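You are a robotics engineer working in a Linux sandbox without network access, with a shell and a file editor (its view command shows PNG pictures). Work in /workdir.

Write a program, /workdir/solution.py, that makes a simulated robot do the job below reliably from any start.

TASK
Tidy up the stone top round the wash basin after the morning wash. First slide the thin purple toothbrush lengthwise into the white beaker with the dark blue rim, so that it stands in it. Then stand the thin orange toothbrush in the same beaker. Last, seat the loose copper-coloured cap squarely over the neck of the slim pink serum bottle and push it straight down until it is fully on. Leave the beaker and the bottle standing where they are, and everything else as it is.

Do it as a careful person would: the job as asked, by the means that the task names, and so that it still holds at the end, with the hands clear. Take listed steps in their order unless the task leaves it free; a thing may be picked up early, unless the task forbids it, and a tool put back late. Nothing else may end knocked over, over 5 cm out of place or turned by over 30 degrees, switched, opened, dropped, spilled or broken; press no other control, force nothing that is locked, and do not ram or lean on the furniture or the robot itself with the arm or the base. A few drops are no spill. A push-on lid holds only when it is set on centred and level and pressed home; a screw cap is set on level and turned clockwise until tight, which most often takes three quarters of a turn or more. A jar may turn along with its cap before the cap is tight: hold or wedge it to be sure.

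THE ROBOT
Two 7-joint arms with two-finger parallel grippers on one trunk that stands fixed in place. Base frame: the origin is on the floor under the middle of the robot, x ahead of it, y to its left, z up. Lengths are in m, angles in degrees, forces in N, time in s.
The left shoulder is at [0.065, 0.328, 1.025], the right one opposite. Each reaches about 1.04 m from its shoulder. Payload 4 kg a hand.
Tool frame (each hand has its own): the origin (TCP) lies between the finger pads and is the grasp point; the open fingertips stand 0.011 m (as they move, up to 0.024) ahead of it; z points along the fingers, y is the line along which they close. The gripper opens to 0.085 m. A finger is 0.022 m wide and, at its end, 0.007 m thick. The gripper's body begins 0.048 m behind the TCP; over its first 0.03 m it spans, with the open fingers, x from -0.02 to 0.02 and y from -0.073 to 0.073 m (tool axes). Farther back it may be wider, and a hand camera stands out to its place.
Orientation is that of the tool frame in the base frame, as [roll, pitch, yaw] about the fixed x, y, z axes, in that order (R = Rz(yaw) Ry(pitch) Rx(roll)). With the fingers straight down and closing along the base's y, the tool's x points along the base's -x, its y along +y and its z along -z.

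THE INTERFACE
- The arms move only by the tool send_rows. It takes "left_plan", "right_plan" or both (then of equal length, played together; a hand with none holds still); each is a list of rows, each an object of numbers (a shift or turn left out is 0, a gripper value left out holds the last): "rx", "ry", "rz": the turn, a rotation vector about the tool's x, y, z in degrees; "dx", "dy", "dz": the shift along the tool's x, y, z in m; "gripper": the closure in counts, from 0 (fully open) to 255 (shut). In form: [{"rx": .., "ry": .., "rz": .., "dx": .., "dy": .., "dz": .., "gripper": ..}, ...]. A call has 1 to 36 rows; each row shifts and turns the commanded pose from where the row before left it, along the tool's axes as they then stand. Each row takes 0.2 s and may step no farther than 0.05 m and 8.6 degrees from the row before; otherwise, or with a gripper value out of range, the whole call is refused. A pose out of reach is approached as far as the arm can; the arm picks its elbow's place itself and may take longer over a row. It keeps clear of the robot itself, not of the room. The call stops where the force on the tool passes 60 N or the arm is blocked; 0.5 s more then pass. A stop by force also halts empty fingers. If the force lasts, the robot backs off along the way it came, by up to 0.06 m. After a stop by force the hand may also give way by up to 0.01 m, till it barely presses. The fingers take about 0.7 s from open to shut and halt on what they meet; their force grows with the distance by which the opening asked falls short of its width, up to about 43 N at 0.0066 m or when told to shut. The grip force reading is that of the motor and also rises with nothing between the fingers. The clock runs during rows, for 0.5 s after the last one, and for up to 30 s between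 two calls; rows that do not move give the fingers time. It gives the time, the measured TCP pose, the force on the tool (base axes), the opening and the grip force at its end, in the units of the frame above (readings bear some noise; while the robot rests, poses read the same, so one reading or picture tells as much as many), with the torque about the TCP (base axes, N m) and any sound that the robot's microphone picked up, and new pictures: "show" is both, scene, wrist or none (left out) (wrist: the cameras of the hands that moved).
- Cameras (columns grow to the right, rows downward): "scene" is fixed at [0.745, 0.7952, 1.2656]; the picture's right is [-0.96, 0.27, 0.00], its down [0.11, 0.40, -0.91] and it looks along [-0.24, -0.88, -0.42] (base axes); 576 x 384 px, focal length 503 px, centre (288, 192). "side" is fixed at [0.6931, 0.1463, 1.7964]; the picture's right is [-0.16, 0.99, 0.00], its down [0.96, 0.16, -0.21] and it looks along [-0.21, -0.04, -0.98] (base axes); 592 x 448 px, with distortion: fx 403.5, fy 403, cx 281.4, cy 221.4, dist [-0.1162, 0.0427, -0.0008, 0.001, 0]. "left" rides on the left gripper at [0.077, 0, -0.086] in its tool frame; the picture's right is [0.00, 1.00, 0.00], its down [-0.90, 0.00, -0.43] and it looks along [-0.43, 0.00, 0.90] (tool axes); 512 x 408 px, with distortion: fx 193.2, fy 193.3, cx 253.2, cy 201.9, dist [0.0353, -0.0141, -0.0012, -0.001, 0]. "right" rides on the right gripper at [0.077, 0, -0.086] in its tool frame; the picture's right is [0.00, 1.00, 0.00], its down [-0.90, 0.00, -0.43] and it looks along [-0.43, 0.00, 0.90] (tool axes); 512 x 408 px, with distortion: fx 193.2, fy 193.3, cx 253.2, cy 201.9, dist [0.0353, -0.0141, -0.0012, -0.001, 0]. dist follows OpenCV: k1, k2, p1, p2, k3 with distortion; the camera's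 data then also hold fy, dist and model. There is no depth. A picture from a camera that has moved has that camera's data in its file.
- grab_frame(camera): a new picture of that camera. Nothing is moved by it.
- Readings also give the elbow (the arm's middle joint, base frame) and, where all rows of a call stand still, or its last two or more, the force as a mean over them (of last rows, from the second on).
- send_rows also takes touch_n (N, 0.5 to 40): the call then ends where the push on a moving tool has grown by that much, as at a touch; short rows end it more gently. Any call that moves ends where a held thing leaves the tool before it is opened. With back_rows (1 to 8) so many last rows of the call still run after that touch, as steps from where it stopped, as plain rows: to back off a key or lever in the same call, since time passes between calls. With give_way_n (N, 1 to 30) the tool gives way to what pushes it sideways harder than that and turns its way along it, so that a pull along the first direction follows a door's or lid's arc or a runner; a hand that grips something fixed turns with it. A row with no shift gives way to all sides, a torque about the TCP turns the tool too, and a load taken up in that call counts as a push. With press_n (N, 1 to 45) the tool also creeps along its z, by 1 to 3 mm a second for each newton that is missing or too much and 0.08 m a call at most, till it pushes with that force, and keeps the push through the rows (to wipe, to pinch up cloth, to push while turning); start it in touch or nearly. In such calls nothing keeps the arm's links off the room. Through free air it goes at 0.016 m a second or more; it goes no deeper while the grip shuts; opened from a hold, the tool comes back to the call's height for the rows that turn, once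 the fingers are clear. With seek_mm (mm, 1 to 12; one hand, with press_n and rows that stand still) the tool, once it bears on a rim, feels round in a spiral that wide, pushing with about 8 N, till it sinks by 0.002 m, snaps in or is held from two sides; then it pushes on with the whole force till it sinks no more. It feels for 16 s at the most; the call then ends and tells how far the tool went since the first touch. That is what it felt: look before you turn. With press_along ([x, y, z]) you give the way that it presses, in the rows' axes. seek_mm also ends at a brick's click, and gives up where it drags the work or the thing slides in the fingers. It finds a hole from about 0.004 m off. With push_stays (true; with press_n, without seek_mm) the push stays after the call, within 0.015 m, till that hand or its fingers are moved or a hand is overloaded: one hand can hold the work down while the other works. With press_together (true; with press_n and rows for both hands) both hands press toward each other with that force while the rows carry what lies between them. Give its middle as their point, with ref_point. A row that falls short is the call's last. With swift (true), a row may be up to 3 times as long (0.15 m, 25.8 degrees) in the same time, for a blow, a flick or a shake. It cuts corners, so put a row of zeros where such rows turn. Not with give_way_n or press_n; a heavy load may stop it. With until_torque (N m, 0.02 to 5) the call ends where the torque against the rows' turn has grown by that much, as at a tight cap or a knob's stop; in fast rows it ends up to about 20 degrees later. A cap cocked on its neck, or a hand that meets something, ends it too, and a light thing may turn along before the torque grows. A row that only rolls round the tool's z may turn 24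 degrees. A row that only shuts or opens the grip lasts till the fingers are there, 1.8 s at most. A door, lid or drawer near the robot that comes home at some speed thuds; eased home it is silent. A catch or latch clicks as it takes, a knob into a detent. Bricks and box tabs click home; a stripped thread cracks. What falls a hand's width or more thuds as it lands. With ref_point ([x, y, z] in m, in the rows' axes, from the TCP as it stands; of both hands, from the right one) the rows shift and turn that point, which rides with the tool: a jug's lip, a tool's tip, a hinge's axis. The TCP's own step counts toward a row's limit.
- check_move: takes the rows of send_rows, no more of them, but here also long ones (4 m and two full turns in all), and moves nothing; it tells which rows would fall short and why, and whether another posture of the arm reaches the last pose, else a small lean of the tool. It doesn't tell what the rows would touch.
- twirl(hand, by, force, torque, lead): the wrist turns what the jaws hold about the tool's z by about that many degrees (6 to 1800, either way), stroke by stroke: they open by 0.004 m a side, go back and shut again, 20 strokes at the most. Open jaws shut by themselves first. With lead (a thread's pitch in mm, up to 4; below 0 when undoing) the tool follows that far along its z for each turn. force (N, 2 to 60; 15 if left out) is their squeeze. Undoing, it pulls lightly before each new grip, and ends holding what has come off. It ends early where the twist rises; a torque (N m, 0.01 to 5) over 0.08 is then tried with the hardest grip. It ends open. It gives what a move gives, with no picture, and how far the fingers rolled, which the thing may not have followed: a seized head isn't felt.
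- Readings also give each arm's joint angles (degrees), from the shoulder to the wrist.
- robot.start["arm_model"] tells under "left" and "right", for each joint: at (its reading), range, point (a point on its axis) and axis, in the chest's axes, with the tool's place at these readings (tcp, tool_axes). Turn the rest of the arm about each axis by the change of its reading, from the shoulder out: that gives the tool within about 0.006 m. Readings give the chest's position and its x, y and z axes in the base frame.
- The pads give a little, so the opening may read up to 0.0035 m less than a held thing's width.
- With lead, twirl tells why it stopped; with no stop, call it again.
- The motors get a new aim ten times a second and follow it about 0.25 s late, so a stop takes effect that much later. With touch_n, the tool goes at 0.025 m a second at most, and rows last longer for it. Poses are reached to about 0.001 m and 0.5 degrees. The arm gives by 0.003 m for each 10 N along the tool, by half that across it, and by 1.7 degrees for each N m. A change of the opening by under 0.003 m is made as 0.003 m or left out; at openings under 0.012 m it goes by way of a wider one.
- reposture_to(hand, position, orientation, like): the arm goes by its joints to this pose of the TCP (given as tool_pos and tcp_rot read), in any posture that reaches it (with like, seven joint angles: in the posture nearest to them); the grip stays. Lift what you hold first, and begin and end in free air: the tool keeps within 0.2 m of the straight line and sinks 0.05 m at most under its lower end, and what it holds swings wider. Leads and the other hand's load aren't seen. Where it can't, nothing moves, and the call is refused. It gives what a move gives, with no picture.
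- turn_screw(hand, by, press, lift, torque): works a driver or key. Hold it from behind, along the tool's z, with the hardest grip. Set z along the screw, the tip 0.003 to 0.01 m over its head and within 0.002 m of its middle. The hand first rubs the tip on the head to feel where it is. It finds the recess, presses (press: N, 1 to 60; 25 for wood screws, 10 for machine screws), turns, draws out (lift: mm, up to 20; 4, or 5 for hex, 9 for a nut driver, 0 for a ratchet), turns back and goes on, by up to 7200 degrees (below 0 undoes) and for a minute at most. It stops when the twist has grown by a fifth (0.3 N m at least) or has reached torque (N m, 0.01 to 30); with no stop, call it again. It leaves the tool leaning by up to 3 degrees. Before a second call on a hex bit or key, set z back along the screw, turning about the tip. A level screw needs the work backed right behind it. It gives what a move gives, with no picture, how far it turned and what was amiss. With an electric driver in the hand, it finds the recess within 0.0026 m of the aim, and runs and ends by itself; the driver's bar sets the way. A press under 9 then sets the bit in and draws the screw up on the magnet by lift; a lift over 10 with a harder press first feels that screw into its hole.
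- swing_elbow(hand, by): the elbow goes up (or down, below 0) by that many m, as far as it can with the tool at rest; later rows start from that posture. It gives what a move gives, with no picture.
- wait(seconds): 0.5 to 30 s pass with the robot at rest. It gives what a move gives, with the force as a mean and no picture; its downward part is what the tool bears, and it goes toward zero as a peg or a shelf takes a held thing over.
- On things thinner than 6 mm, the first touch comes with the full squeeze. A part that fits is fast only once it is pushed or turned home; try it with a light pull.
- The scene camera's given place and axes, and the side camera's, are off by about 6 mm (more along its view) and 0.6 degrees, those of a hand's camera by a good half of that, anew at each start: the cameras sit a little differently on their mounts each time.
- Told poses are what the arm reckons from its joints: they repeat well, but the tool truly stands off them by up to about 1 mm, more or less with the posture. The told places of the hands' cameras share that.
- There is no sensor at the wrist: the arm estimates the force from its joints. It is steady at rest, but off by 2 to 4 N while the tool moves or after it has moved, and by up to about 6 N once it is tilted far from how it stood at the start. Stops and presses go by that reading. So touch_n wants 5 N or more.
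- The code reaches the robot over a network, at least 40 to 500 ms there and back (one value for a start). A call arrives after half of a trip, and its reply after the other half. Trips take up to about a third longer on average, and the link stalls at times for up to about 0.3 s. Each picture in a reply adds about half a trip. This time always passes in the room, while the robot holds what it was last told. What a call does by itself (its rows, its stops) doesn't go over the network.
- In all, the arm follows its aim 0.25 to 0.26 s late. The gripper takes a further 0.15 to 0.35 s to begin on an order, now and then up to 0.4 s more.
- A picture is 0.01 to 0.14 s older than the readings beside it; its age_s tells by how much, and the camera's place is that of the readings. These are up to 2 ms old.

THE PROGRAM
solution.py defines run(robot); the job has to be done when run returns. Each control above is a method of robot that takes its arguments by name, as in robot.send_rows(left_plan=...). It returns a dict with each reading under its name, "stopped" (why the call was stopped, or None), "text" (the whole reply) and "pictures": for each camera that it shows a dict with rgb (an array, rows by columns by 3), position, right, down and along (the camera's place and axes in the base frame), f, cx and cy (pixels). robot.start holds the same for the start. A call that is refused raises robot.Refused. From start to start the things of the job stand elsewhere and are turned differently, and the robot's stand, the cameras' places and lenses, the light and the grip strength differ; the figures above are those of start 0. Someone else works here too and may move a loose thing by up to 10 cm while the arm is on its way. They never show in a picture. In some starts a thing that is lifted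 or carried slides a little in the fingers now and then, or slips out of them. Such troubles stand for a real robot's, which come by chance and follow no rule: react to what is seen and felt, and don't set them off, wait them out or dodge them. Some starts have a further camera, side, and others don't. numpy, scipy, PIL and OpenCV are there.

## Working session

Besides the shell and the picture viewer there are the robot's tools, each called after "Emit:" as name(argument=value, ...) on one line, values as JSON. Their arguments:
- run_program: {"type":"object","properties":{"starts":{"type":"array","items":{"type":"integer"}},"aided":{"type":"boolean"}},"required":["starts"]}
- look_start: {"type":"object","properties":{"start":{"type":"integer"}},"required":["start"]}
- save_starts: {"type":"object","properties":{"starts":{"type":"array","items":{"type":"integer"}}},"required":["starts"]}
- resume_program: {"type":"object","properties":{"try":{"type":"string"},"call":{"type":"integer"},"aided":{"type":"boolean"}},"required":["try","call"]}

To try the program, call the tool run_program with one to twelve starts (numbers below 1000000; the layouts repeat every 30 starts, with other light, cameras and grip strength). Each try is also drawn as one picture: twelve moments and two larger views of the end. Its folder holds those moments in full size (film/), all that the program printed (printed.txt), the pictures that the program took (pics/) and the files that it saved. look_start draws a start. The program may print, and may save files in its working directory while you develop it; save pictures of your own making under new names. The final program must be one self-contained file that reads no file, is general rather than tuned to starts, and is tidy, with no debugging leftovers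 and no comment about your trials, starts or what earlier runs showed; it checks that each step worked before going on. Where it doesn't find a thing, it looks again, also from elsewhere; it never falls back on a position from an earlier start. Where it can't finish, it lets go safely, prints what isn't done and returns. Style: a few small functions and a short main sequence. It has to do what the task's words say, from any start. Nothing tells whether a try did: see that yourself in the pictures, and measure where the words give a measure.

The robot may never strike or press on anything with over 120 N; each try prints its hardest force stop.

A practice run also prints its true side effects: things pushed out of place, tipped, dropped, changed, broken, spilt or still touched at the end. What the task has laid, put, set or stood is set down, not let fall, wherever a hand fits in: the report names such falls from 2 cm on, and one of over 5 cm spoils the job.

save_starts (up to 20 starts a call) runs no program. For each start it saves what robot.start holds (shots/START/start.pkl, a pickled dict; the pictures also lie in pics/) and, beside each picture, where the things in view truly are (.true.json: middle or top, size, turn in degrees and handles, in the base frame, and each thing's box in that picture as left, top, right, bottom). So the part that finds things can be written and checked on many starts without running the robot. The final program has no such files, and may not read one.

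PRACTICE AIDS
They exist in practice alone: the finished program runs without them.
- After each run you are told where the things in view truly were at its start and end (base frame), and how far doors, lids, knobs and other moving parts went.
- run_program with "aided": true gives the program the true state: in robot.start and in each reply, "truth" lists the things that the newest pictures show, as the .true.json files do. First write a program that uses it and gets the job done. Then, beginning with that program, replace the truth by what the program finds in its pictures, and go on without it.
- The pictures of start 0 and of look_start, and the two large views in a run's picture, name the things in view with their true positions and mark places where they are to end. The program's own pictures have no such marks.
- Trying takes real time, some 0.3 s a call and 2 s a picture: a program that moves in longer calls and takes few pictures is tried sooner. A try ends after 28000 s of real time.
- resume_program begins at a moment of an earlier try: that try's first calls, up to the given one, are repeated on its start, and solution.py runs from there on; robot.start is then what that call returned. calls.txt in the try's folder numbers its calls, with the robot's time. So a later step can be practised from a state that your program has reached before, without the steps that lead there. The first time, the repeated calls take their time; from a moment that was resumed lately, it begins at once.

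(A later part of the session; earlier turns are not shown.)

```bash
cd /workdir; cat src/a_base.py src/b_see.py
```

```text
"""Stand two toothbrushes in the beaker, then push the cap onto the serum bottle.

A pose is a 4x4 matrix in the base frame; most helpers also take stacks of them.
A brush's frame starts at its tail, with x towards its head.
"""
from itertools import product

import cv2
import numpy as np
from scipy.interpolate import interp1d
from scipy.ndimage import map_coordinates
from scipy.spatial.transform import Rotation, Slerp

# Sizes of the things, in m.
COUNTER, BASIN_DEPTH = 0.804, 0.158
BRUSH_LENGTH, HANDLE_LENGTH, HANDLE_RADIUS = 0.18, 0.153, 0.0055
BEAKER_RADIUS, BEAKER_HEIGHT, BEAKER_FLOOR = 0.049, 0.105, 0.004
BOTTLE_RADIUS, BOTTLE_HEIGHT, SHOULDER_HEIGHT = 0.022, 0.135, 0.105
CAP_RADIUS, CAP_HEIGHT = 0.022, 0.055
ROUND = {"beaker": (BEAKER_RADIUS, BEAKER_HEIGHT), "bottle": (BOTTLE_RADIUS, BOTTLE_HEIGHT), "cap": (CAP_RADIUS, CAP_HEIGHT)}
BRUSHES = ("purple", "orange")

# The robot.
SIDES = {"left": 1, "right": -1}
UPPER_ARM, FOREARM, HAND = 0.4208, 0.3144, 0.3095
FINGERTIP = 0.024
UP = np.array([0.0, 0.0, 1.0])
HOVER = 0.07 * UP


class Setback(Exception):
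    """A step did not work out and may be tried again."""


# ---------------------------------------------------------------- geometry

def norm(v):
    return np.linalg.norm(v, axis=-1)


def unit(v):
    return v / norm(v)[..., None]


def heading(degrees):
    a = np.radians(degrees)
    return np.stack([np.cos(a), np.sin(a), 0 * a], -1)


def bearing(v):
    return np.degrees(np.arctan2(v[..., 1], v[..., 0]))


def at_height(point, z):
    return np.asarray(point)[..., :3] * [1, 1, 0] + UP * z


def pose(position=(0, 0, 0), axes="z", angles=0):
    """Pose from a position and Euler angles in degrees; both may be stacks."""
    return join(position, Rotation.from_euler(axes, angles, degrees=True).as_matrix())


def join(position, rotation):
    position = np.asarray(position, float)
    T = np.zeros(np.broadcast_shapes(position.shape[:-1], rotation.shape[:-2]) + (4, 4))
    T[..., :3, :3], T[..., :3, 3], T[..., 3, 3] = rotation, position, 1
    return T


def origin(T):
    return T[..., :3, 3]


def shifted(T, by):
    return join(origin(T) + by, T[..., :3, :3])


def apply(T, points):
    return np.asarray(points) @ np.swapaxes(T[..., :3, :3], -1, -2) + origin(T)[..., None, :]


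def gap(A, B):
    """Distance and angle between two poses."""
    turn = Rotation.from_matrix(A[:3, :3].T @ B[:3, :3])
    return norm(origin(A) - origin(B)), np.degrees(turn.magnitude())


def pointing(position, yaw, tilt):
    """Tool pose with the camera towards yaw and the fingers tilted that way from straight down."""
    yaw, tilt = np.broadcast_arrays(yaw, tilt)
    return pose(position, "ZYX", np.stack([yaw, -tilt, 0 * yaw + 180], -1))


def brush_pose(tail, axis):
    axis = unit(axis)
    return pose(tail, "ZY", np.stack([bearing(axis), -np.degrees(np.arcsin(axis[..., 2]))], -1))


def along_brush(brush, distances):
    return apply(brush, np.outer(distances, [1, 0, 0]))


def excess(value, limit):
    return np.maximum(value - limit, 0)


# ---------------------------------------------------------------- reach and clearance

def shoulder(side):
    return np.array([0.06, 0.33 * SIDES[side], 1.025])


def posture(side, T):
    """Joint angles with the elbow up, and the distance from shoulder to wrist."""
    wrist = origin(T) - HAND * T[..., :3, 2] - shoulder(side)
    span = norm(wrist)
    bend = np.arccos(np.clip((span**2 - UPPER_ARM**2 - FOREARM**2) / (2 * UPPER_ARM * FOREARM), -1, 1))
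    lean = np.arccos(wrist[..., 2] / span) - np.arctan2(FOREARM * np.sin(bend), UPPER_ARM + FOREARM * np.cos(bend))
    swing = np.radians(bearing(wrist))
    forearm = Rotation.from_euler("ZY", np.stack([swing, lean + bend], -1).reshape(-1, 2)).as_matrix()
    M = np.swapaxes(forearm.reshape(span.shape + (3, 3)), -1, -2) @ T[..., :3, :3]
    roll = np.arctan2(M[..., 1, 2], M[..., 0, 2])
    flex = np.arccos(np.clip(M[..., 2, 2], -1, 1))
    spin = np.arctan2(-M[..., 2, 1], M[..., 2, 0])
    flip = np.abs(roll) > np.radians(100)
    roll, spin = (a - flip * np.sign(a) * np.pi for a in (roll, spin))
    s = -SIDES[side]
    joints = [s * swing, lean, 0 * lean, bend, -s * roll, np.where(flip, -flex, flex), -s * spin]
    return np.degrees(np.stack(joints, -1)), span


def strain(side, T):
    """Cost of a pose for the arm: near 0 when easy, 10 or more when out of reach."""
    q, span = posture(side, T)
    flex, spin = np.abs(q[..., 5]), np.abs(q[..., 6])
    soft = ((excess(span, 0.67) / 0.03) ** 2 + excess(0.36, span) / 0.05 + excess(20, flex) / 20 + excess(flex, 100) / 20
            + excess(spin, 125) / 25 + np.abs(q[..., 4]) / 200 + excess(-q[..., 1], 5) / 15)
    return soft + 10 * ((span > 0.715) | (span < 0.28) | (flex > 112) | (spin > 160))


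def hand_spheres(opening):
    """Spheres (x, y, z, radius) in the tool frame that cover the hand and its camera."""
    w = opening / 2
    half = [(x, w + 0.004, z, 0.006) for x in (-0.006, 0.006) for z in (0.012, -0.002)]
    half += [(0, w + 0.012, -0.02, 0.014), (0, 0.036 + 0.4 * w, -0.05, 0.016), (0, 0.04 + 0.3 * w, -0.072, 0.017),
             (0.006, 0.012 + 0.4 * w, -0.05, 0.015), (-0.006, 0.012 + 0.4 * w, -0.05, 0.015), (0.048, 0.024, -0.175, 0.028)]
    middle = [(0, 0, -0.095, 0.04), (-0.042, 0, -0.103, 0.025), (0.055, 0, -0.11, 0.015), (0.084, 0, -0.1, 0.024)]
    middle += [(0, 0, -z, 0.048) for z in (0.14, 0.19, 0.25, 0.31)]
    return np.array(half + [(x, -y, z, r) for x, y, z, r in half] + middle)


def clearance(T, spheres, posts):
    """Least distance of the spheres from upright posts (x, y, radius, top)."""
    centres = apply(T, spheres[:, :3])
    least = np.full(T.shape[:-2], 1.0)
    for x, y, radius, top in posts:
        aside = norm(centres[..., :2] - (x, y)) - radius
        above = centres[..., 2] - top
        apart = np.hypot(excess(aside, 0), excess(above, 0)) + np.minimum(np.maximum(aside, above), 0)
        least = np.minimum(least, (apart - spheres[:, 3]).min(-1))
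    return least


def crowding(distance):
    """Cost of passing something at this distance: 10 or more for a touch."""
    return (excess(0.025, distance) / 0.012) ** 2 + 10 * (distance < 0.002)


def reachable(side, T):
    """The poses themselves, or else with the fingers tilted outwards just so far that the arm gets there."""
    across = unit(np.cross(origin(T) - shoulder(side), UP))
    for _ in range(70):
        far = posture(side, T)[1] > 0.715
        T = join(origin(T), Rotation.from_rotvec(across * far[..., None], degrees=True).as_matrix() @ T[..., :3, :3])
    return T


def tilting(direction):
    """The shortest turn from straight down to this direction."""
    axis = np.cross(-UP, direction)
    angle = np.arctan2(norm(axis), -direction[..., 2])
    return Rotation.from_rotvec(axis * (angle / np.maximum(norm(axis), 1e-9))[..., None]).as_matrix()


def winding(side, T, joint7):
    """The tool's yaw, in the turn that goes with this angle of the last joint."""
    yaw = bearing(tilting(T[:3, 2]).T @ T[:3, 0])
    about = bearing(origin(T) - shoulder(side)) - SIDES[side] * joint7
    return about + (yaw - about + 180) % 360 - 180


def route(side, start, joint7, goal, spheres, posts):
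    """Poses along the way to a goal, no higher than it takes to pass well over the posts."""
    share = np.linspace(0, 1, 60)[:, None]
    yaw = np.linspace(winding(side, start, joint7), winding(side, goal, posture(side, goal)[0][6]), len(share))
    turns = tilting(unit(start[:3, 2] * (1 - share) + goal[:3, 2] * share)) @ pointing((0, 0, 0), yaw, 0)[:, :3, :3]
    T = join(origin(start) * (1 - share) + origin(goal) * share, turns)
    centres = apply(T, spheres[:, :3])
    lift = np.zeros(len(T))
    for x, y, radius, top in posts + [(0, 0, 9, COUNTER + 0.02)]:
        near = norm(centres[..., :2] - (x, y)) < radius + spheres[:, 3] + 0.035
        lift = np.maximum(lift, (near * (top + 0.025 + spheres[:, 3] - centres[..., 2])).max(1))
    stride = norm(origin(goal) - origin(start)) + 0.002 * gap(start, goal)[1]
    lift = (lift - stride * np.abs(share - share.T)).max(1)
    return [*reachable(side, shifted(T, lift[:, None] * UP)), goal]


# ---------------------------------------------------------------- pictures

def ramp(value, low, high):
    return np.clip((value - low) / (high - low), 0, 1)


def lookup(image, pixels):
    """Interpolated values of an image at (column, row) pairs; 0 outside."""
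    return map_coordinates(image, pixels.reshape(-1, 2).T[::-1], order=1).reshape(pixels.shape[:-1])


class View:
    """One picture with its camera, and layers that tell what each pixel looks like."""

    def __init__(self, picture):
        self.eye = np.asarray(picture["position"], float)
        self.axes = np.array([picture[name] for name in ("right", "down", "along")], float)
        self.focal = np.array([picture["f"], picture.get("fy", picture["f"])])
        self.centre = np.array([picture["cx"], picture["cy"]])
        self.dist = np.asarray(picture.get("dist", np.zeros(5)), float)
        rgb = cv2.GaussianBlur(np.float32(picture["rgb"]) / 255, (0, 0), 0.7)
        grain = np.sqrt(np.abs(cv2.cornerMinEigenVal(np.log(rgb.mean(2) + 0.06), 3)))
        grain = cv2.medianBlur(np.uint8(np.clip(grain * 2000, 0, 255)), 9) / 2000
        mean = cv2.blur(rgb, (7, 7))
        stone = (grain > 0.021) & (mean.min(2) > 0.7 * mean.max(2)) & (mean[..., 0] < 1.25 * mean[..., 2]) & (mean.mean(2) > 0.1)
        if stone.mean() > 0.03:  # the grey stone sets white balance and brightness
            rgb *= 0.35 / np.median(mean[stone], 0)
        hue, sat, value = cv2.split(cv2.cvtColor(rgb, cv2.COLOR_RGB2HSV))

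        def tint(middle, spread, least_sat, least_value):
            off = np.abs((hue - middle + 180) % 360 - 180)
            return (ramp(off, 1.3 * spread, 0.8 * spread) * ramp(sat, 0.7 * least_sat, 1.3 * least_sat)
                    * ramp(value, 0.7 * least_value, 1.3 * least_value))

        self.layers = {
            "purple": tint(272, 18, 0.22, 0.2), "orange": tint(27, 12, 0.42, 0.25),
            "pink": tint(355, 14, 0.15, 0.2),
            "light": 2 * np.log(cv2.GaussianBlur(rgb.min(2), (0, 0), 1) + 0.1),
            "copper": np.maximum(tint(22, 14, 0.28, 0.05), ramp(rgb[..., 2], 0.1, 0.05)),
            "stone": np.float32(stone),
        }

    def project(self, points):
        local = (points - self.eye) @ self.axes.T
        x, y = np.moveaxis(local[..., :2] / np.maximum(local[..., 2:], 1e-3), -1, 0)
        k1, k2, p1, p2, k3 = self.dist
        r = x * x + y * y
        gain = 1 + r * (k1 + r * (k2 + r * k3))
        bent = np.stack([x * gain + 2 * p1 * x * y + p2 * (r + 2 * x * x),
                         y * gain + 2 * p2 * x * y + p1 * (r + 2 * y * y)], -1)
        return np.where((r < 3)[..., None], bent * self.focal + self.centre, -99)

    def sample(self, layer, points):
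        return lookup(self.layers[layer], self.project(points))


def largest_patch(mask):
    count, labels, stats, _ = cv2.connectedComponentsWithStats(np.uint8(mask))
    return np.uint8(labels == 1 + stats[1:, cv2.CC_STAT_AREA].argmax()) if count > 1 else np.uint8(mask)


class Room:
    """What is known so far: the shape of the stone top and its basin, and where the things are."""

    CELL = 0.008
    CORNER = np.array([-0.3, -1.2, COUNTER])
    GRID = CORNER + CELL * np.moveaxis(np.mgrid[:190, :300, :1], 0, -1)[:, :, 0]

    def __init__(self, pictures):
        self.scene_eye = np.asarray(pictures["scene"]["position"])
        self.views = [View(shot) for shot in pictures.values()]
        self.middle, self.fixtures = np.array([0.6, 0, COUNTER]), []
        self.things, self.standing, self.capped, self.snapped = {}, set(), False, False
        self.map_top()

    def map_top(self):
        """Map the speckled stone and the bowl in it; tell whether both were in view."""
        votes = sum(view.sample("stone", self.GRID) * (unit(view.eye - self.GRID)[..., 2] > 0.4) for view in self.views)
        stone = largest_patch(cv2.morphologyEx(np.uint8(votes > min(1.2, 0.2 * len(self.views))), cv2.MORPH_OPEN, np.ones((4, 4))))
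        near = np.min([norm(self.GRID - shoulder(side)) for side in SIDES], 0) < 1.02
        if (near * stone).sum() < 200:
            return False
        self.stone, self.middle = stone, self.GRID[near & (stone > 0)].mean(0)
        border = cv2.findContours(stone, cv2.RETR_EXTERNAL, cv2.CHAIN_APPROX_NONE)[0][0]
        hull = cv2.fillConvexPoly(np.zeros_like(stone), cv2.convexHull(border), 1)
        bowl = self.GRID[largest_patch(near * self.inset(hull - stone) > 0.02) > 0, :2]
        if len(bowl) < 50:
            return False
        self.map_bowl(bowl)
        self.top = self.cells[near & (cv2.dilate(hull, np.ones((5, 5))) > 0)]
        free = np.uint8(norm(self.GRID[..., :2]) < 0.4)
        for side, point in product(SIDES, border[:, 0].tolist()):  # all between the robot and the stone is open to the arms
            cv2.line(free, np.int32(self.index(shoulder(side))).tolist(), point, 1, 2)
        self.open = self.inset(free) - self.inset(1 - free)
        return True

    def map_bowl(self, points):
        """Sink an oval bowl into the top where these points are; its tap stands on the far side."""
        centre, (spread, axes) = points.mean(0), np.linalg.eigh(np.cov(points.T))
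        outward = norm((self.GRID[..., :2] - centre) @ axes / (2 * np.sqrt(spread)))
        self.cells = self.GRID - UP * BASIN_DEPTH * excess(1, outward**2.4)[..., None] ** (1 / 2.4)
        self.fixtures = [(*(centre + 0.16 * axes[:, 0] * np.sign(axes[:, 0] @ centre)), 0.045, COUNTER + 0.12)]

    def index(self, points):
        return (points - self.CORNER)[..., 1::-1] / self.CELL

    def inset(self, mask):
        return cv2.distanceTransform(mask, cv2.DIST_L2, 3) * self.CELL

    def open_distance(self, points):
        return lookup(self.open, self.index(points))

    def floor(self, points):
        return COUNTER + lookup(self.cells[..., 2] - COUNTER, self.index(points))

    def place(self, name):
        """The foot of a round thing, or the middle of a brush."""
        return along_brush(self.things[name], [BRUSH_LENGTH / 2 * (name in BRUSHES)])[0]

    def around(self, name, radius=0.14):
        return self.cells[norm((self.cells - self.place(name))[..., :2]) < radius]

    def posts(self, without=()):
        """The things a hand has to keep off, as upright posts (x, y, radius, top)."""
        posts = [(*self.place(name)[:2], radius, self.place(name)[2] + height) for name, (radius, height) in ROUND.items()
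                 if name in self.things and name not in without]
        for colour in self.standing:
            posts += [(x, y, 0.011, z + 0.008) for x, y, z in along_brush(self.things[colour], (0.13, 0.155, 0.18))]
        return posts + self.fixtures

    def free_spots(self, colour):
        """Poses in which this brush would lie wholly on bare stone, and how far from its edges."""
        inset = self.inset(cv2.morphologyEx(self.stone, cv2.MORPH_CLOSE, np.ones((5, 5))))
        middles = self.GRID[::4, ::4][(inset[::4, ::4] > 0.04) & (norm(self.GRID[::4, ::4, :2]) < 0.9)]
        axes = heading(np.arange(0, 360, 20))
        spots = brush_pose(middles[:, None] - axes * BRUSH_LENGTH / 2 + HANDLE_RADIUS * UP, axes).reshape(-1, 4, 4)
        shafts = along_brush(spots, np.linspace(0, BRUSH_LENGTH, 7))
        taken = [along_brush(thing, np.array([0, 0.09, 0.18]) * (name in BRUSHES))
                 for name, thing in self.things.items() if name != colour]
        apart = norm((shafts[:, :, None] - np.concatenate(taken))[..., :2]).min((1, 2))
        margin = lookup(inset, self.index(shafts)).min(1)
        free = (margin > 0.028) & (apart > 0.08)
        return spots[free], margin[free]
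```

```bash
cd /workdir; cat src/c_plan.py src/d_arm.py; cat src/b_things.py
```

```text
# ---------------------------------------------------------------- planning

def brush_grips():
    """Ways to hold a lying brush, as tool poses in its frame, and the cost of each."""
    along, lean, roll, flip = np.array(list(product(
        (0.05, 0.075, 0.1, 0.122, 0.134), (-30, -15, 0, 15, 30), (-20, -10, 0, 10, 20), (0, 180)))).T
    grips = pose(axes="XYZ", angles=np.stack([roll + 180, lean, flip], -1))
    corners = apply(grips, list(product((-0.011, 0.011), (-0.012, 0.012), [FINGERTIP])))
    shift = np.outer(along, [1, 0, 0]) - at_height(grips[:, :3, 2] * (FINGERTIP - HANDLE_RADIUS), 0)
    shift[:, 2] = 0.0005 - HANDLE_RADIUS - corners[..., 2].min(-1)
    cost = (lean / 25) ** 2 + (roll / 11) ** 2 + np.abs(along - 0.11) * 10
    return shifted(grips, shift), cost, along > 0.12


GRIPS, GRIP_COST, GRIP_NEAR_HEAD = brush_grips()
BRUSH_OPENING, CAP_OPENING, CAP_GRIP_HEIGHT = 0.038, 0.066, 0.043


def table_cost(side, T, opening, room, without=()):
    """Cost of coming straight down to the poses T on the counter."""
    spheres = hand_spheres(opening)
    bulky = spheres[spheres[:, 2] < -0.04]
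    centres = apply(T, bulky[:, :3])
    floor = (centres[..., 2] - bulky[:, 3] - room.floor(centres)).min(-1)
    unseen = excess(bulky[:, 3] + 0.02, room.open_distance(centres)).max(-1)
    return (np.maximum(strain(side, T), strain(side, shifted(T, HOVER))) + crowding(floor)
            + crowding(clearance(T, spheres, room.posts(without))) + (unseen / 0.025) ** 2)


def lying_cost(side, T, room):
    """Cost of the poses T at a lying brush; the wrist keeps well off walls and what hangs on them."""
    wrist = origin(T) - HAND * T[..., :3, 2]
    return table_cost(side, T, BRUSH_OPENING, room) + (excess(0.15, room.open_distance(wrist)) / 0.035) ** 2


def standing_poses(room):
    """Ways for a brush to stand in the beaker, leaning a little, and the cost of each."""
    way, aside = np.array(list(product(range(0, 360, 15), (-0.02, 0, 0.02)))).T
    beaker = room.place("beaker")
    tails = beaker + BEAKER_FLOOR * UP - 0.013 * heading(way) + aside[:, None] * heading(way + 90)
    stands = brush_pose(tails, UP + 0.27 * heading(way))
    cost = 100 * np.abs(aside) * (not room.standing)
    cost += sum(excess(0.13, norm(beaker + 0.07 * heading(way) - room.place(name))) * 30 for name in ("bottle", "cap"))
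    shaft = np.linspace(0, BRUSH_LENGTH, 40)
    for other in room.standing:
        apart = norm(along_brush(stands, shaft)[:, :, None] - along_brush(room.things[other], shaft)).min((1, 2))
        cost += (excess(0.022, apart) / 0.003) ** 2
    return stands, cost


def withdrawn(T):
    """The tool drawn back level from a brush that it has let go."""
    return shifted(T, -0.045 * unit(at_height(T[..., :3, 2], 0) + 1e-9))


def plan_insertion(side, grips, room):
    """For each grip the best pose of the brush in the beaker, and its cost."""
    stands, cost = standing_poses(room)
    spins = pose(axes="x", angles=np.arange(0, 360, 15))
    stands, cost = (stands[:, None] @ spins).reshape(-1, 4, 4), np.repeat(cost, len(spins))
    T = stands @ grips[:, None]
    outward = unit(at_height(room.place("beaker") - shoulder(side), 0))
    face_on = np.abs(T[..., :3, 1] @ unit(room.place("beaker") + 0.2 * UP - room.scene_eye))
    cost = (cost + np.maximum(strain(side, T), strain(side, shifted(T, 0.15 * stands[:, :3, 0])))
            + 3 * excess(0.8, T[..., :3, 2] @ outward) + 10 * excess(T[..., 2, 2], -0.1) + 5 * excess(0.5, face_on)
            + 4 * excess(np.abs(T[..., 2, 1]), 0.1))
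    fair = cost < np.minimum(cost.min(1, keepdims=True) + 5, 10)
    cost[~fair] += 10
    passed = np.stack([T[fair], withdrawn(T[fair])])
    cost[fair] += crowding(0.008 + clearance(passed, hand_spheres(BRUSH_OPENING), room.posts()).min(0))
    return stands[cost.argmin(1)], cost.min(1)


def plan_brush(colour, room):
    """Choose hand and grip, and a place to lay the brush first if no hand can take it straight in."""
    plain = GRIP_NEAR_HEAD & (GRIP_COST < 2.6)
    insert = {side: np.full(len(GRIPS), 20.0) for side in SIDES}
    for side in SIDES:
        insert[side][plain] = plan_insertion(side, GRIPS[plain], room)[1]
    pick = {side: GRIP_COST + lying_cost(side, room.things[colour] @ GRIPS, room) for side in SIDES}
    options = [((pick[side] + insert[side]).min(), side, GRIPS[(pick[side] + insert[side]).argmin()], None) for side in SIDES]
    if min(option[0] for option in options) > 3:
        options += relay_options(colour, pick, insert, room)
    return cheapest(options)


def relay_options(colour, pick, insert, room):
    """Each hand's best way to lay the brush on free stone, from where it can go straight in."""
    spots, margin = room.free_spots(colour)
    if not len(spots):
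        return []
    plain = GRIP_NEAR_HEAD & (GRIP_COST < 0.7)
    onward = np.min([(GRIP_COST[plain] + insert[side][plain] + lying_cost(
        side, spots[:, None] @ GRIPS[plain], room)).min(1) for side in SIDES], 0)
    onward += 2 * norm(origin(spots) - origin(room.things[colour])) + 20 * excess(0.06, margin)
    best = np.argsort(onward)[:60]
    options = []
    for side in SIDES:
        grips = np.argsort(pick[side])[:12]
        cost = pick[side][grips] + onward[best, None] + lying_cost(side, spots[best, None] @ GRIPS[grips], room)
        spot, grip = np.unravel_index(cost.argmin(), cost.shape)
        options.append((cost.min() + 2, side, GRIPS[grips[grip]], spots[best[spot]]))
    return options


def seat_options(side, tilt, room):
    """Costs and tool poses, all round the bottle, that hold the cap on it at this tilt."""
    T = pointing(room.place("bottle") + (SHOULDER_HEIGHT + CAP_GRIP_HEIGHT) * UP, np.arange(0, 360, 10), tilt)
    reach = np.maximum(strain(side, T), strain(side, shifted(T, 0.05 * UP)))
    return list(zip(reach + crowding(clearance(T, hand_spheres(CAP_OPENING), room.posts(without=("bottle", "cap")))), T))


def plan_cap(name, room):
    """Choose the hand, its grip on the cap and its tilt, which has to serve at the bottle too."""
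    options = []
    for side, tilt in product(SIDES, range(-20, 66, 5)):
        grips = pointing(CAP_GRIP_HEIGHT * UP, np.arange(0, 360, 10), tilt)
        cost = table_cost(side, room.things[name] @ grips, CAP_OPENING, room, without=[name])
        total = cost.min() + min(seat[0] for seat in seat_options(side, tilt, room)) + ((tilt - 10) / 40) ** 2
        options.append((total, side, grips[cost.argmin()], tilt))
    return cheapest(options)


def cheapest(options):
    cost, *plan = min(options, key=lambda option: option[0])
    if cost > 16:
        raise Setback("no hand gets there")
    return plan


# ---------------------------------------------------------------- the arms

def rows_through(poses, step):
    """Rows that lead from the first pose along the others, in even steps of at most this length."""
    poses = np.array(poses)
    effort = [max(distance / step, angle / 6, 1e-6) for distance, angle in map(gap, poses, poses[1:])]
    knots = np.r_[0, np.cumsum(effort)]
    marks = np.linspace(0, knots[-1], int(np.ceil(knots[-1])) + 1)
    T = join(interp1d(knots, origin(poses), axis=0)(marks), Slerp(knots, Rotation.from_matrix(poses[:, :3, :3]))(marks).as_matrix())
    steps = np.linalg.inv(T[:-1]) @ T[1:]
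    numbers = np.c_[origin(steps), Rotation.from_matrix(steps[:, :3, :3]).as_rotvec(degrees=True)]
    return [dict(zip(("dx", "dy", "dz", "rx", "ry", "rz"), row)) for row in numbers.tolist()]


class Arm:
    """One arm with its gripper and camera."""

    def __init__(self, robot, side, room):
        self.robot, self.side, self.room, self.reply = robot, side, room, robot.start
        self.load, self.taken_at = None, None
        self.mount = find_mount(View(robot.start["pictures"][side]), self.pose)

    def read(self, name):
        return self.reply[f"{self.side}_{name}"]

    @property
    def pose(self):
        return pose(self.read("tool_pos"), "xyz", self.read("tcp_rot"))

    def spheres(self):
        hand = hand_spheres(self.read("opening"))
        return hand if self.load is None else np.r_[hand, self.load]

    def note(self, reply):
        """Take in a reply; tell why the call was stopped, if it was."""
        self.reply = reply
        self.room.snapped |= "snap" in (reply.get("heard") or "")
        if self.load is not None and (self.read("opening") < 0.004 or "left the tool" in (reply["stopped"] or "")):
            self.load = None
            raise Setback("it slipped out of the fingers")
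        return reply["stopped"]

    def send(self, rows, **options):
        for first in range(0, len(rows), 36):
            if self.note(self.robot.send_rows(**{f"{self.side}_plan": rows[first:first + 36]}, **options)):
                return self.reply["stopped"]

    def move(self, *poses, step=0.025):
        """Go along these poses in straight lines."""
        stopped = self.send(rows_through([self.pose, *poses], step) + [{}, {}])
        if stopped or gap(self.pose, poses[-1])[0] > 0.015:
            raise Setback(stopped or "the arm fell short")

    def feel(self, goal, step=0.004):
        """Go slowly till the goal or till something is touched twice in one place; tell how far short that is."""
        for _ in range(4):
            start = self.pose
            if not self.send(rows_through([start, goal], step), touch_n=7) or gap(start, self.pose)[0] < 0.003:
                break
        return gap(self.pose, goal)[0]

    def press(self, force):
        self.send([{}] * 7, press_n=force, press_along=(-self.pose[2, :3]).tolist())

    def travel(self, goal):
        """Go to a pose, over the things that stand in the way, and keep the elbow up."""
        wanted, now = posture(self.side, goal)[0], self.read("joint angles")
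        if wanted[5] * now[5] < 0 or abs(wanted[4] - now[4]) > 110 or abs(now[2]) > 60:
            self.reposture(origin(goal), backwards=wanted[5] < 0)
        self.move(*route(self.side, self.pose, self.read("joint angles")[6], goal, self.spheres(), self.room.posts()))
        if abs(self.read("joint angles")[2]) > 25:
            self.note(self.robot.swing_elbow(hand=self.side, by=0.2))

    def reposture(self, place, backwards):
        """High above a place, bend the wrist down or backwards in the plane of the arm, going by the joints."""
        plain = pointing(place, bearing(place - shoulder(self.side)), 85 * backwards)
        here, there = (reachable(self.side, shifted(T, UP * excess(COUNTER + 0.33, origin(T)[2]))) for T in (self.pose, plain))
        self.move(shifted(self.pose, UP * min(0.06, origin(here)[2] - origin(self.pose)[2])), here)
        try:
            self.note(self.robot.reposture_to(
                hand=self.side, position=origin(there).tolist(), like=posture(self.side, there)[0].tolist(),
                orientation=Rotation.from_matrix(there[:3, :3]).as_euler("xyz", degrees=True).tolist()))
        except self.robot.Refused:
            pass

    def park(self):
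        """Draw the hand back in front of its shoulder, turned a little towards the counter."""
        yaw = 0.4 * bearing(self.room.middle - shoulder(self.side))
        goal = pointing(at_height(shoulder(self.side) + 0.23 * heading(yaw), 1.13), yaw, 0)
        if gap(self.pose, goal)[0] > 0.04:
            self.travel(goal)

    def grip(self, opening):
        self.load = None
        self.send([{"gripper": int(np.clip(255 - opening * 2950, 0, 255))}])
        return self.read("opening")

    def set_down(self, tool):
        """Lay what is held on the counter, with the tool in this pose, and rise clear of it."""
        self.travel(shifted(tool, HOVER))
        self.move(shifted(tool, 0.4 * HOVER))
        self.feel(tool, step=0.003)
        self.grip(self.read("opening") + 0.025)
        self.move(shifted(self.pose, HOVER))

    def look(self):
        view = picture(self.robot, self.side)
        view.eye = apply(self.pose, [self.mount])[0]
        return view

    def look_at(self, target, aside=0):
        """Go to an easy pose from which the camera sees the target past the fingers and their load, and look."""
        yaw, tilt, distance, across = np.array(list(product(range(-60, 61, 15), range(0, 66, 5), (0.25, 0.3), (-0.3, 0.3)))).T
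        T = pointing((0, 0, 0), bearing(target - shoulder(self.side)) + yaw, tilt)
        sight = self.mount + distance[:, None] * (np.outer(across, [0, 1, 0]) + [-0.2, 0, 1])
        T = shifted(T, target - apply(T, sight[:, None])[:, 0])
        cost = (strain(self.side, T) + ((tilt - 15) / 30) ** 2 + ((yaw - aside) / 40) ** 2 + 10 * distance
                + crowding(clearance(T, self.spheres(), self.room.posts()) - 0.02))
        self.travel(T[cost.argmin()])
        return self.look()


def picture(robot, camera):
    return View(robot.grab_frame(camera=camera)["pictures"][camera])


def take_turn(arms, side):
    """The arm of this side, with the other one out of its way."""
    for arm in arms.values():
        if arm.side != side:
            arm.park()
    return arms[side]


def nearest(arms, point):
    return take_turn(arms, min(SIDES, key=lambda side: norm(point - shoulder(side))))


# ---------------------------------------------------------------- finding things

def climb(score, start, steps, reach=2, rounds=5):
    """The numbers near the start that score best, by an ever finer grid search, and their score."""
    best = np.array(start, float)
    for k in range(rounds):
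        span = np.arange(-2, 3) if k else np.arange(-reach, reach + 1)
        trials = best + np.array(list(product(*(np.unique(span * step / 2**k) for step in steps))))
        scores = score(trials)
        best = trials[scores.argmax()]
    return best, scores.max()


def find_mount(view, tool):
    """Where in the tool frame a hand's camera truly sits, by the light strips along the open fingers."""
    edges = [(0.0468 + s * 0.0027, z, s, 0) for s in (-1, 1) for z in (-0.019, -0.012, -0.005)] + [(0.0468, -0.026, 0, -1)] * 2
    y, z, dy, dz = np.array(edges + [(-y, z, -dy, dz) for y, z, dy, dz in edges]).T
    points, outward = np.c_[0 * y + 0.011, y, z], 0.0014 * np.c_[0 * y, dy, dz]

    def score(offsets):
        inside, outside = (view.sample("light", apply(tool, points + s * outward - offsets[:, None])) for s in (-1, 1))
        return np.tanh(inside - outside).mean(-1)

    offset, quality = climb(score, np.zeros(3), [0.001] * 3, reach=17)
    return apply(np.linalg.inv(tool), [view.eye])[0] + offset * (quality > 0.7)


WAYS = heading(np.arange(0, 360, 15))


def ring(view, layer, centres, radius):
    return view.sample(layer, centres[:, None] + radius * WAYS)


def outline(view, layer, tops, radius, depth):
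    """By how much a layer drops, all round the outline of an upright round thing with its top at these places."""
    top = tops[:, None] + radius * WAYS
    foot = view.eye + (top - depth * UP - view.eye) * (view.eye[2] - top[..., 2:]) / (view.eye[2] - top[..., 2:] + depth)
    edge = np.where(((top - foot) * WAYS).sum(-1, keepdims=True) > 0, top, foot)
    return view.sample(layer, edge - 0.003 * WAYS) - view.sample(layer, edge + 0.003 * WAYS)


def beaker_match(view, feet):
    """A white lip, a dark band just under it, and a white wall under that."""
    tops = feet + BEAKER_HEIGHT * UP
    outer = ((view.eye - tops) @ WAYS.T > BEAKER_RADIUS)[..., None]
    lip = ring(view, "light", tops, 0.045)
    band = ring(view, "light", tops - 0.007 * UP, np.where(outer, 0.0505, 0.0425))
    wall = ring(view, "light", tops - 0.022 * UP, np.where(outer, 0.045, 0.0415))
    edge = outline(view, "light", tops, BEAKER_RADIUS, 0.08)
    return (0.8 * np.tanh(4 * np.minimum(lip - band, edge)) + 0.3 * np.tanh(4 * (np.minimum(lip, wall) - band))).mean(-1)


def bottle_match(view, feet):
    """A pink body, and on top a pink ring round a dark hole."""
    shoulders, tops = feet + SHOULDER_HEIGHT * UP, feet + BOTTLE_HEIGHT * UP
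    hole = np.tanh(ring(view, "light", tops, 0.0095) - ring(view, "light", tops, 0.0055)) * ring(view, "pink", tops, 0.0095)
    return 0.6 * (np.tanh(outline(view, "pink", shoulders, BOTTLE_RADIUS, SHOULDER_HEIGHT)) + hole).mean(-1)


def cap_match(view, feet):
    """A copper disc, black where it mirrors the hand."""
    return np.tanh(outline(view, "copper", feet + CAP_HEIGHT * UP, CAP_RADIUS, 0.02)).mean(-1)


MATCHES = {"beaker": beaker_match, "bottle": bottle_match, "cap": cap_match}


def find_round(name, views, places):
    """The pose of a round thing that stands at one of these places, and how well it shows."""
    places = places[places[:, 2] > COUNTER - 0.001]
    if not len(places):
        return None, 0
    places = (places[:, None] + Room.CELL / 4 * np.array(list(product((-1, 1), (-1, 1), [0])))).reshape(-1, 3)
    rough, candidates = np.max([MATCHES[name](view, places) for view in views], 0), []
    for _ in range(8):
        spot = places[rough.argmax()]
        rough[norm(places - spot) < 0.015] = -1
        candidates.append([climb(lambda feet: MATCHES[name](view, feet), spot, [0.003, 0.003, 0], reach=4) for view in views])
    foot, quality = max(max(candidates, key=lambda fits: sum(fit[1] ** 3 for fit in fits)), key=lambda fit: fit[1])
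    return pose(foot), quality


def brush_match(view, colour, brushes):
    """How well a picture shows a coloured handle and a white head in these poses."""
    distances = np.arange(-0.018, BRUSH_LENGTH, 0.004)
    points = along_brush(brushes, distances)
    sight = points - view.eye
    across = unit(np.cross(brushes[..., None, :3, 0], sight))
    flank = across * (0.008 + 2 * norm(sight) / view.focal[0])[..., None]

    def ridge(layer):
        inside = view.sample(layer, points + 0.002 * across) + view.sample(layer, points - 0.002 * across)
        return (inside - view.sample(layer, points + flank) - view.sample(layer, points - flank)) / 2

    def mean(values, start, end):
        return values[..., (distances > start) & (distances < end)].mean(-1)

    tinted, light = ridge(colour), np.tanh(ridge("light"))
    head = mean(light - 2 * excess(tinted, 0), HANDLE_LENGTH, 1) * mean(excess(tinted, 0), HANDLE_LENGTH - 0.02, HANDLE_LENGTH)
    return mean(tinted, 0, HANDLE_LENGTH) - 0.15 * mean(excess(tinted, 0), -1, 0) + 0.6 * head


def lying_poses(numbers, room):
    """Poses of a brush on the stone or in the basin, from its handle's middle (x, y) and its bearing."""
    middle, axis = at_height(numbers, 0), heading(numbers[..., 2])
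    ends = middle + np.multiply.outer([-HANDLE_LENGTH / 2, BRUSH_LENGTH - HANDLE_LENGTH / 2], axis)
    tail, head = ends + UP * (HANDLE_RADIUS + np.where(room.floor(middle) < COUNTER - 0.05, room.floor(ends), COUNTER))[..., None]
    return brush_pose(tail, head - tail)


def find_lying(colour, views, room, places):
    """The pose in which a brush lies with its handle's middle at one of these places, and how well it shows."""
    seen = 0
    for view in views:
        fine = [view.sample(colour, room.cells + room.CELL / 4 * np.array([x, y, 2])) for x in (-1, 1) for y in (-1, 1)]
        seen = seen + cv2.dilate(np.max(fine, 0), np.ones((2, 2)))
    places = places[lookup(seen, room.index(places)) > 0.2]
    if not len(places):
        return None, 0
    angles = np.arange(0, 180, 6)
    line = places[:, None, None] + heading(angles)[:, None] * np.linspace(-0.07, 0.07, 12)[:, None]
    middle, left, right = (lookup(seen, room.index(line + k * heading(angles + 90)[:, None])) for k in (0, 0.028, -0.028))
    scores = np.sqrt(excess(middle, np.maximum(left, right))).sum(-1)
    place, angle = np.unravel_index(scores.argmax(), scores.shape)
    fits = [[climb(lambda numbers: brush_match(view, colour, lying_poses(numbers, room)),
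                   [*places[place, :2], angles[angle] + flip], [0.008, 0.008, 4], rounds=4)
             for view in views] for flip in (0, 180)]
    numbers, quality = max(max(fits, key=lambda way: sum(fit[1] for fit in way)), key=lambda fit: fit[1])
    return lying_poses(numbers, room), quality


def find_standing(colour, view, room):
    """Whether a brush stands in the beaker, tail at the wall and leaning on the rim; if so, note its pose."""
    def poses(angles):
        tail = 0.033 * heading(angles[..., 0] + angles[..., 1]) + 0.009 * UP
        return brush_pose(room.place("beaker") + tail, 0.035 * heading(angles[..., 0]) + BEAKER_HEIGHT * UP - tail)

    angles, quality = climb(lambda angles: brush_match(view, colour, poses(angles)), [0, 180], [4, 2.5], reach=45, rounds=3)
    if quality > 0.5:
        room.things[colour] = poses(angles)
    return quality > 0.5


def find_turn(colour, view, tool, grip):
    """By how many degrees a held brush has turned between the pads; 0 if it does not show."""
    def score(numbers):
        poses = tool @ pose(numbers * [1, 0, 0] + numbers[:, [1]] * UP) @ np.linalg.inv(turned_grip(grip, numbers[:, 2]))
        return brush_match(view, colour, poses)

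    numbers, quality = climb(score, np.zeros(3), [0.004, 0.004, 4], reach=7)
    return numbers[2] * (quality > 0.55)


def turned_grip(grip, degrees):
    """The grip after the brush has turned about the line between the pads."""
    pads = (FINGERTIP - HANDLE_RADIUS) * UP
    return grip @ pose(pads, "y", degrees) @ pose(-pads)


def locate(name, views, room, places):
    """Find a thing at one of these places and note it in the room; tell whether it was found."""
    found, quality = find_lying(name, views, room, places) if name in BRUSHES else find_round(name, views, places)
    if quality > (0.5 if name in BRUSHES else 0.38):
        room.things[name] = found
        return True
    return False


def has_moved(name, views, room):
    """Whether two pictures of one fixed camera both show a round thing well, but in different places."""
    (first, first_quality), (second, second_quality) = (find_round(name, [view], room.around(name)) for view in views)
    return min(first_quality, second_quality) > 0.45 and gap(first, second)[0] > 0.035
```

```bash
cd /workdir; cat src/e_job.py; cat build.sh drop.py rep.sh
```

```text
# ---------------------------------------------------------------- looking and taking

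def survey(arms, room, attempt):
    """Look over the whole top and find the things; after a setback from more places, and into the beaker too."""
    arm, ahead, views = nearest(arms, room.middle), bearing(room.middle), []
    centre = at_height(room.middle - (0.24 - 0.02 * (attempt % 3)) * heading(ahead), COUNTER + 0.33)
    for aside, turn in [(-0.12, -30), (0.12, 30)] * (attempt > 0) + [(-0.15, 0), (0, 0), (0.15, 0)]:
        arm.travel(reachable(arm.side, pointing(centre + aside * heading(ahead + 90), ahead + turn, 35)))
        views.append(arm.look())
    room.views += views
    if not room.map_top():
        raise Setback("the stone top and its basin are not in view")
    for name in ["beaker"] if room.capped else ROUND:
        if not locate(name, views, room, room.top):
            raise Setback(f"the {name} is not in view")
    if attempt:
        inspect_beaker(nearest(arms, room.place("beaker")), room, BRUSHES)
    for colour in BRUSHES:
        if colour not in room.standing and not locate(colour, views, room, room.top):
            raise Setback(f"the {colour} brush is not in view")


def look_again(arm, room, name):
    """Find a thing anew near its last place, in a close picture; tell how far it is from there."""
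    before = room.things[name]
    if not locate(name, [arm.look()], room, room.around(name)):
        return np.inf
    distance, angle = gap(before, room.things[name])
    return max(distance, angle / 700)


def inspect_beaker(arm, room, colours):
    """Find the beaker anew, and see which of these brushes stand in it; look from elsewhere if one that should is missed."""
    found, seen = False, set()
    for aside in (0, 40, -40):
        view = arm.look_at(room.place("beaker") + BEAKER_HEIGHT * UP, aside)
        if locate("beaker", [view], room, room.around("beaker")):
            found = True
            seen |= {colour for colour in set(colours) - seen if find_standing(colour, view, room)}
            if seen >= room.standing:
                break
    if not found:
        raise Setback("the beaker is not where it was")
    room.standing, lost = seen, room.standing - seen
    if lost:
        raise Setback(f"the {min(lost)} brush does not stand in the beaker")


def reach_for(arm, room, name, grip):
    """Bring the open fingers down round a thing; if it has been moved, rise again and tell so."""
    arm.travel(shifted(room.things[name] @ grip, HOVER))
    moved = look_again(arm, room, name)
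    if moved < 0.025:
        tool, slack = room.things[name] @ grip, 0.012 * (room.place(name)[2] < COUNTER - 0.03)  # the bowl's depth is felt
        arm.move(shifted(tool, 0.5 * HOVER))
        short = arm.feel(shifted(tool, -slack * UP))
        if look_again(arm, room, name) < 0.012 + slack and short < 0.005 + 2 * slack:
            return True
        arm.move(shifted(arm.pose, HOVER))
        moved = look_again(arm, room, name)
    if moved == np.inf:
        raise Setback(f"{name}: no longer in view")
    return False


def pick_up(arms, room, name, planner, opening, width):
    """Take a thing off the counter, following it if it has been moved; give the arm and the plan."""
    for _ in range(6):
        side, grip, rest = planner(name, room)
        arm = take_turn(arms, side)
        arm.grip(opening)
        if reach_for(arm, room, name, grip):
            break
    else:
        raise Setback(f"{name}: the hand does not get down to it")
    if abs(arm.grip(0) - width) > 0.005:
        arm.grip(opening)
        raise Setback(f"{name}: the fingers missed it")
    inside = [[0, 0, CAP_HEIGHT / 2]] if name == "cap" else np.outer(np.linspace(0, BRUSH_LENGTH, 7), [1, 0, 0])
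    arm.load = np.c_[apply(np.linalg.inv(grip), inside), np.full(len(inside), width / 2 + 0.013)]
    arm.taken_at = arm.pose
    del room.things[name]
    arm.move(shifted(arm.pose, HOVER))
    return arm, grip, rest


# ---------------------------------------------------------------- the brushes

def line_up(arm, room, colour, grip):
    """Hold the brush over the beaker, in line with its way in, allowing for any turn between the pads."""
    for _ in range(4):
        stands, costs = plan_insertion(arm.side, grip[None], room)
        stand = cheapest([(costs[0], stands[0])])[0]
        arm.travel(shifted(stand @ grip, 0.15 * stand[:3, 0]))
        turn = find_turn(colour, picture(arm.robot, "scene"), arm.pose, grip)
        grip = turned_grip(grip, turn)
        if abs(turn) < 4:
            return stand, grip
    raise Setback("the brush keeps turning in the fingers")


def slide_in(arm, room, colour, grip):
    """Slide the held brush lengthwise into the beaker, till its tail is felt to rest on the floor; give its pose."""
    inspect_beaker(arm, room, room.standing)
    before = picture(arm.robot, "scene")
    stand, grip = line_up(arm, room, colour, grip)
    tool, axis = stand @ grip, stand[:3, 0]
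    arm.move(shifted(tool, 0.135 * axis), step=0.01)
    arm.feel(shifted(tool, 0.025 * axis), step=0.005)
    short = arm.feel(shifted(tool, -0.02 * axis), step=0.002)
    if not 0.003 < short < 0.035 or has_moved("beaker", (before, picture(arm.robot, "scene")), room):
        arm.move(shifted(tool, 0.15 * axis), step=0.01)
        raise Setback("the brush does not come to rest in the beaker")
    return stand


def stand_brush(arms, room, colour):
    for _ in range(3):
        arm, grip, spot = pick_up(arms, room, colour, plan_brush, BRUSH_OPENING, 2 * HANDLE_RADIUS)
        if spot is None:
            break
        arm.set_down(spot @ grip)
        room.things[colour] = spot
    else:
        raise Setback("no hand can take the brush to the beaker")
    room.things[colour] = slide_in(arm, room, colour, grip)
    arm.grip(BRUSH_OPENING)
    arm.move(withdrawn(arm.pose), step=0.008)
    room.standing.add(colour)
    inspect_beaker(arm, room, room.standing)


# ---------------------------------------------------------------- the cap

def sight_neck(arm, room, tilt):
    """From just short of the bottle, find its neck; give the tool pose that holds the cap fully on it."""
    for _ in range(3):
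        seat, bottle = cheapest(seat_options(arm.side, tilt, room))[0], room.place("bottle")
        arm.travel(shifted(seat, 0.05 * UP - (0.06 + 0.0003 * abs(tilt - 20)) * np.cross(UP, seat[:3, 1])))
        if look_again(arm, room, "bottle") < 0.012:
            return shifted(seat, room.place("bottle") - bottle)
    raise Setback("the bottle is not where it was")


def slip_on(arm, seat):
    """Lower the cap over the neck; where it lands on top, lift it and try a little off, first the way it can slide."""
    clear = (BOTTLE_HEIGHT - SHOULDER_HEIGHT + 0.007) * UP
    hops = product((0, 0.003, -0.003, 0.006, -0.006), (0, 0.003, -0.003))
    for ahead, aside in sorted(hops, key=lambda hop: abs(hop[0]) + 2.5 * abs(hop[1])):
        aim = shifted(seat, ahead * np.cross(UP, seat[:3, 1]) + aside * seat[:3, 1])
        arm.move(shifted(aim, clear), step=0.008)
        short = arm.feel(shifted(aim, -0.01 * UP), step=0.002)
        if 0.002 < short < 0.02:
            return
        arm.move(shifted(aim, clear), step=0.008)
        if short < 0.02:
            break
    raise Setback("the cap does not find the neck")


def push_home(arm, room):
    """Push straight down, harder each time, till the cap snaps on or the fingers slide; then ease off."""
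    start = origin(arm.pose)[2]
    for force in (15, 25, 35, 45):
        arm.press(force)
        if room.snapped or origin(arm.pose)[2] < start - 0.008:
            break
    arm.press(6)


def seat_cap(arms, room):
    arm, _, tilt = pick_up(arms, room, "cap", plan_cap, CAP_OPENING, 2 * CAP_RADIUS)
    seat = sight_neck(arm, room, tilt)
    slip_on(arm, seat)
    arm.load, room.capped = None, True
    room.things["cap"] = shifted(room.things["bottle"], SHOULDER_HEIGHT * UP)
    push_home(arm, room)
    arm.grip(CAP_OPENING)
    arm.move(shifted(seat, 0.06 * UP), step=0.01)


def inspect_cap(arm, room):
    """See that the cap sits on the bottle, and where."""
    for aside in (0, 40, -40):
        view = arm.look_at(room.place("cap") + CAP_HEIGHT * UP, aside)
        if locate("cap", [view], room, room.around("bottle", 0.03) + SHOULDER_HEIGHT * UP):
            return
    raise Setback("the cap is not on the bottle")


def press_cap(arms, room):
    """Where the grip was too weak for it, push the cap home with the shut fingertips on its top."""
    seat, side = cheapest([(cost + (tilt / 30) ** 2, T, side) for side, tilt in product(SIDES, range(0, 66, 5))
                           for cost, T in seat_options(side, tilt, room)])
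    arm = take_turn(arms, side)
    arm.grip(0)
    tool = shifted(seat, room.place("cap") + CAP_HEIGHT * UP - apply(seat, [[-0.011 * (seat[2, 0] > 0.01), 0, FINGERTIP]])[0])
    arm.travel(shifted(tool, 0.02 * UP))
    if arm.feel(shifted(tool, -0.01 * UP), step=0.002) > 0.002:
        push_home(arm, room)
    arm.move(shifted(arm.pose, 0.05 * UP), step=0.01)
    if not room.snapped:
        raise Setback("the cap did not snap on")


# ---------------------------------------------------------------- the job

def let_go(arms):
    """Put back what a hand still holds."""
    for arm in arms.values():
        if arm.load is not None:
            arm.set_down(arm.taken_at)


def tidy_up(arms, room, attempt):
    """Do, in order, whatever is still to be done."""
    let_go(arms)
    survey(arms, room, attempt)
    for colour in BRUSHES:
        if colour not in room.standing:
            stand_brush(arms, room, colour)
    if not room.capped:
        seat_cap(arms, room)
    inspect_cap(nearest(arms, room.place("bottle")), room)
    if not room.snapped:
        press_cap(arms, room)
    inspect_beaker(nearest(arms, room.place("beaker")), room, BRUSHES)


def stand_clear(arms):
    let_go(arms)
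    for arm in arms.values():
        arm.park()


def succeeds(robot, step, *arguments):
    try:
        step(*arguments)
        return True
    except (Setback, robot.Refused) as trouble:
        print(f"Setback: {trouble}")
        return False


def run(robot):
    room = Room(robot.start["pictures"])
    arms = {side: Arm(robot, side, room) for side in SIDES}
    done = any(succeeds(robot, tidy_up, arms, room, attempt) for attempt in range(8))
    clear = any(succeeds(robot, stand_clear, arms) for _ in range(3))
    steps = {f"{colour} brush into the beaker": colour in room.standing for colour in BRUSHES}
    steps.update({"cap onto the bottle": room.snapped, "last check": done, "hands clear": clear})
    print("Done." if all(steps.values()) else "Not done: " + ", ".join(step for step in steps if not steps[step]))
#!/bin/sh
# usage: build.sh [aided|spy|final]
cd /workdir
case "$1" in
 aided) cat src/a_base.py src/b_see.py src/c_plan.py src/d_arm.py spy.py aided_main.py > solution.py;;
 spy) cat src/*.py spy.py spy_run.py > solution.py;;
 *) cat src/*.py > solution.py;;
esac
python3 -m py_compile solution.py && wc -l solution.py

_si=slide_in;DROPS=['purple','orange']
def slide_in(arm,room,colour,grip):
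    if colour in DROPS:
        DROPS.remove(colour);rng=np.random.default_rng(int(abs(room.middle[1])*1e6)+len(DROPS))
        c=room.cells.reshape(-1,3);c=c[c[:,2]<c[:,2].min()+0.003].mean(0)
        p=at_height(c+[*rng.uniform(-0.07,0.04,1),*rng.uniform(-0.1,0.1,1),0],0.96)
        arm.travel(reachable(arm.side,pointing(p,bearing(p-shoulder(arm.side))+rng.uniform(-80,80),10)));arm.grip(0.04);HELD[0]=colour
        raise Setback('dev drop')
    return _si(arm,room,colour,grip)
#!/bin/sh
# short report of spy runs
for d in "$@"; do python3 - "$d" <<'P'
import sys,re
L=open(sys.argv[1]+'/trace.txt').read().split('\n')
J=[[int(x) for x in re.search(r'q\[(.*?)\]',l)[1].split(',')] for l in L if l.startswith('  #')]
q={}
for l in L:
    m=re.match(r'LOCATE (\w+) (\d+) (\w+) q ([\d.-]+)',l)
    if m: q.setdefault(m[1][:3],[]).append(float(m[4]))
print(sys.argv[1][5:],' '.join(l.split()[1][0]+l.split()[2][0]+('R' if 'relay' in l else l.split()[3].replace('None','')) for l in L if l.startswith('PICKED')),'| J3',max(abs(j[2]) for j in J),'| cost',max(float(l.split()[1]) for l in L if l.startswith('COST')),'| minq',' '.join(f'{k}{min(v):.2f}' for k,v in q.items()),'| turn',' '.join(l.split()[1] for l in L if l.startswith('TURN')),'| mv',' '.join(l.split()[-1] for l in L if l.startswith('MOVED')))
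for i,l in enumerate(L):
    if l.startswith(('SETBACK','REFUSED')) or 'thud' in l or ('stopped' in l and 'TOUCH' not in l and 'left the tool' not in l): print('    ',l[:200])
    if l.startswith('CHANGE') and not re.search(r'pick_up|slide_in|inspect_beaker|stand_brush|push_home|slip_on|sight|line_up|seat_cap',l): print('    ',l[:160])
    if l.startswith('SIGHT'):
        n=0
        for m in L[i+1:]:
            if 'snap' in m or 'SETBACK' in m: break
            n+=m.startswith('  #')
        if n>6: print('    ',l,'calls',n)
P
done
```

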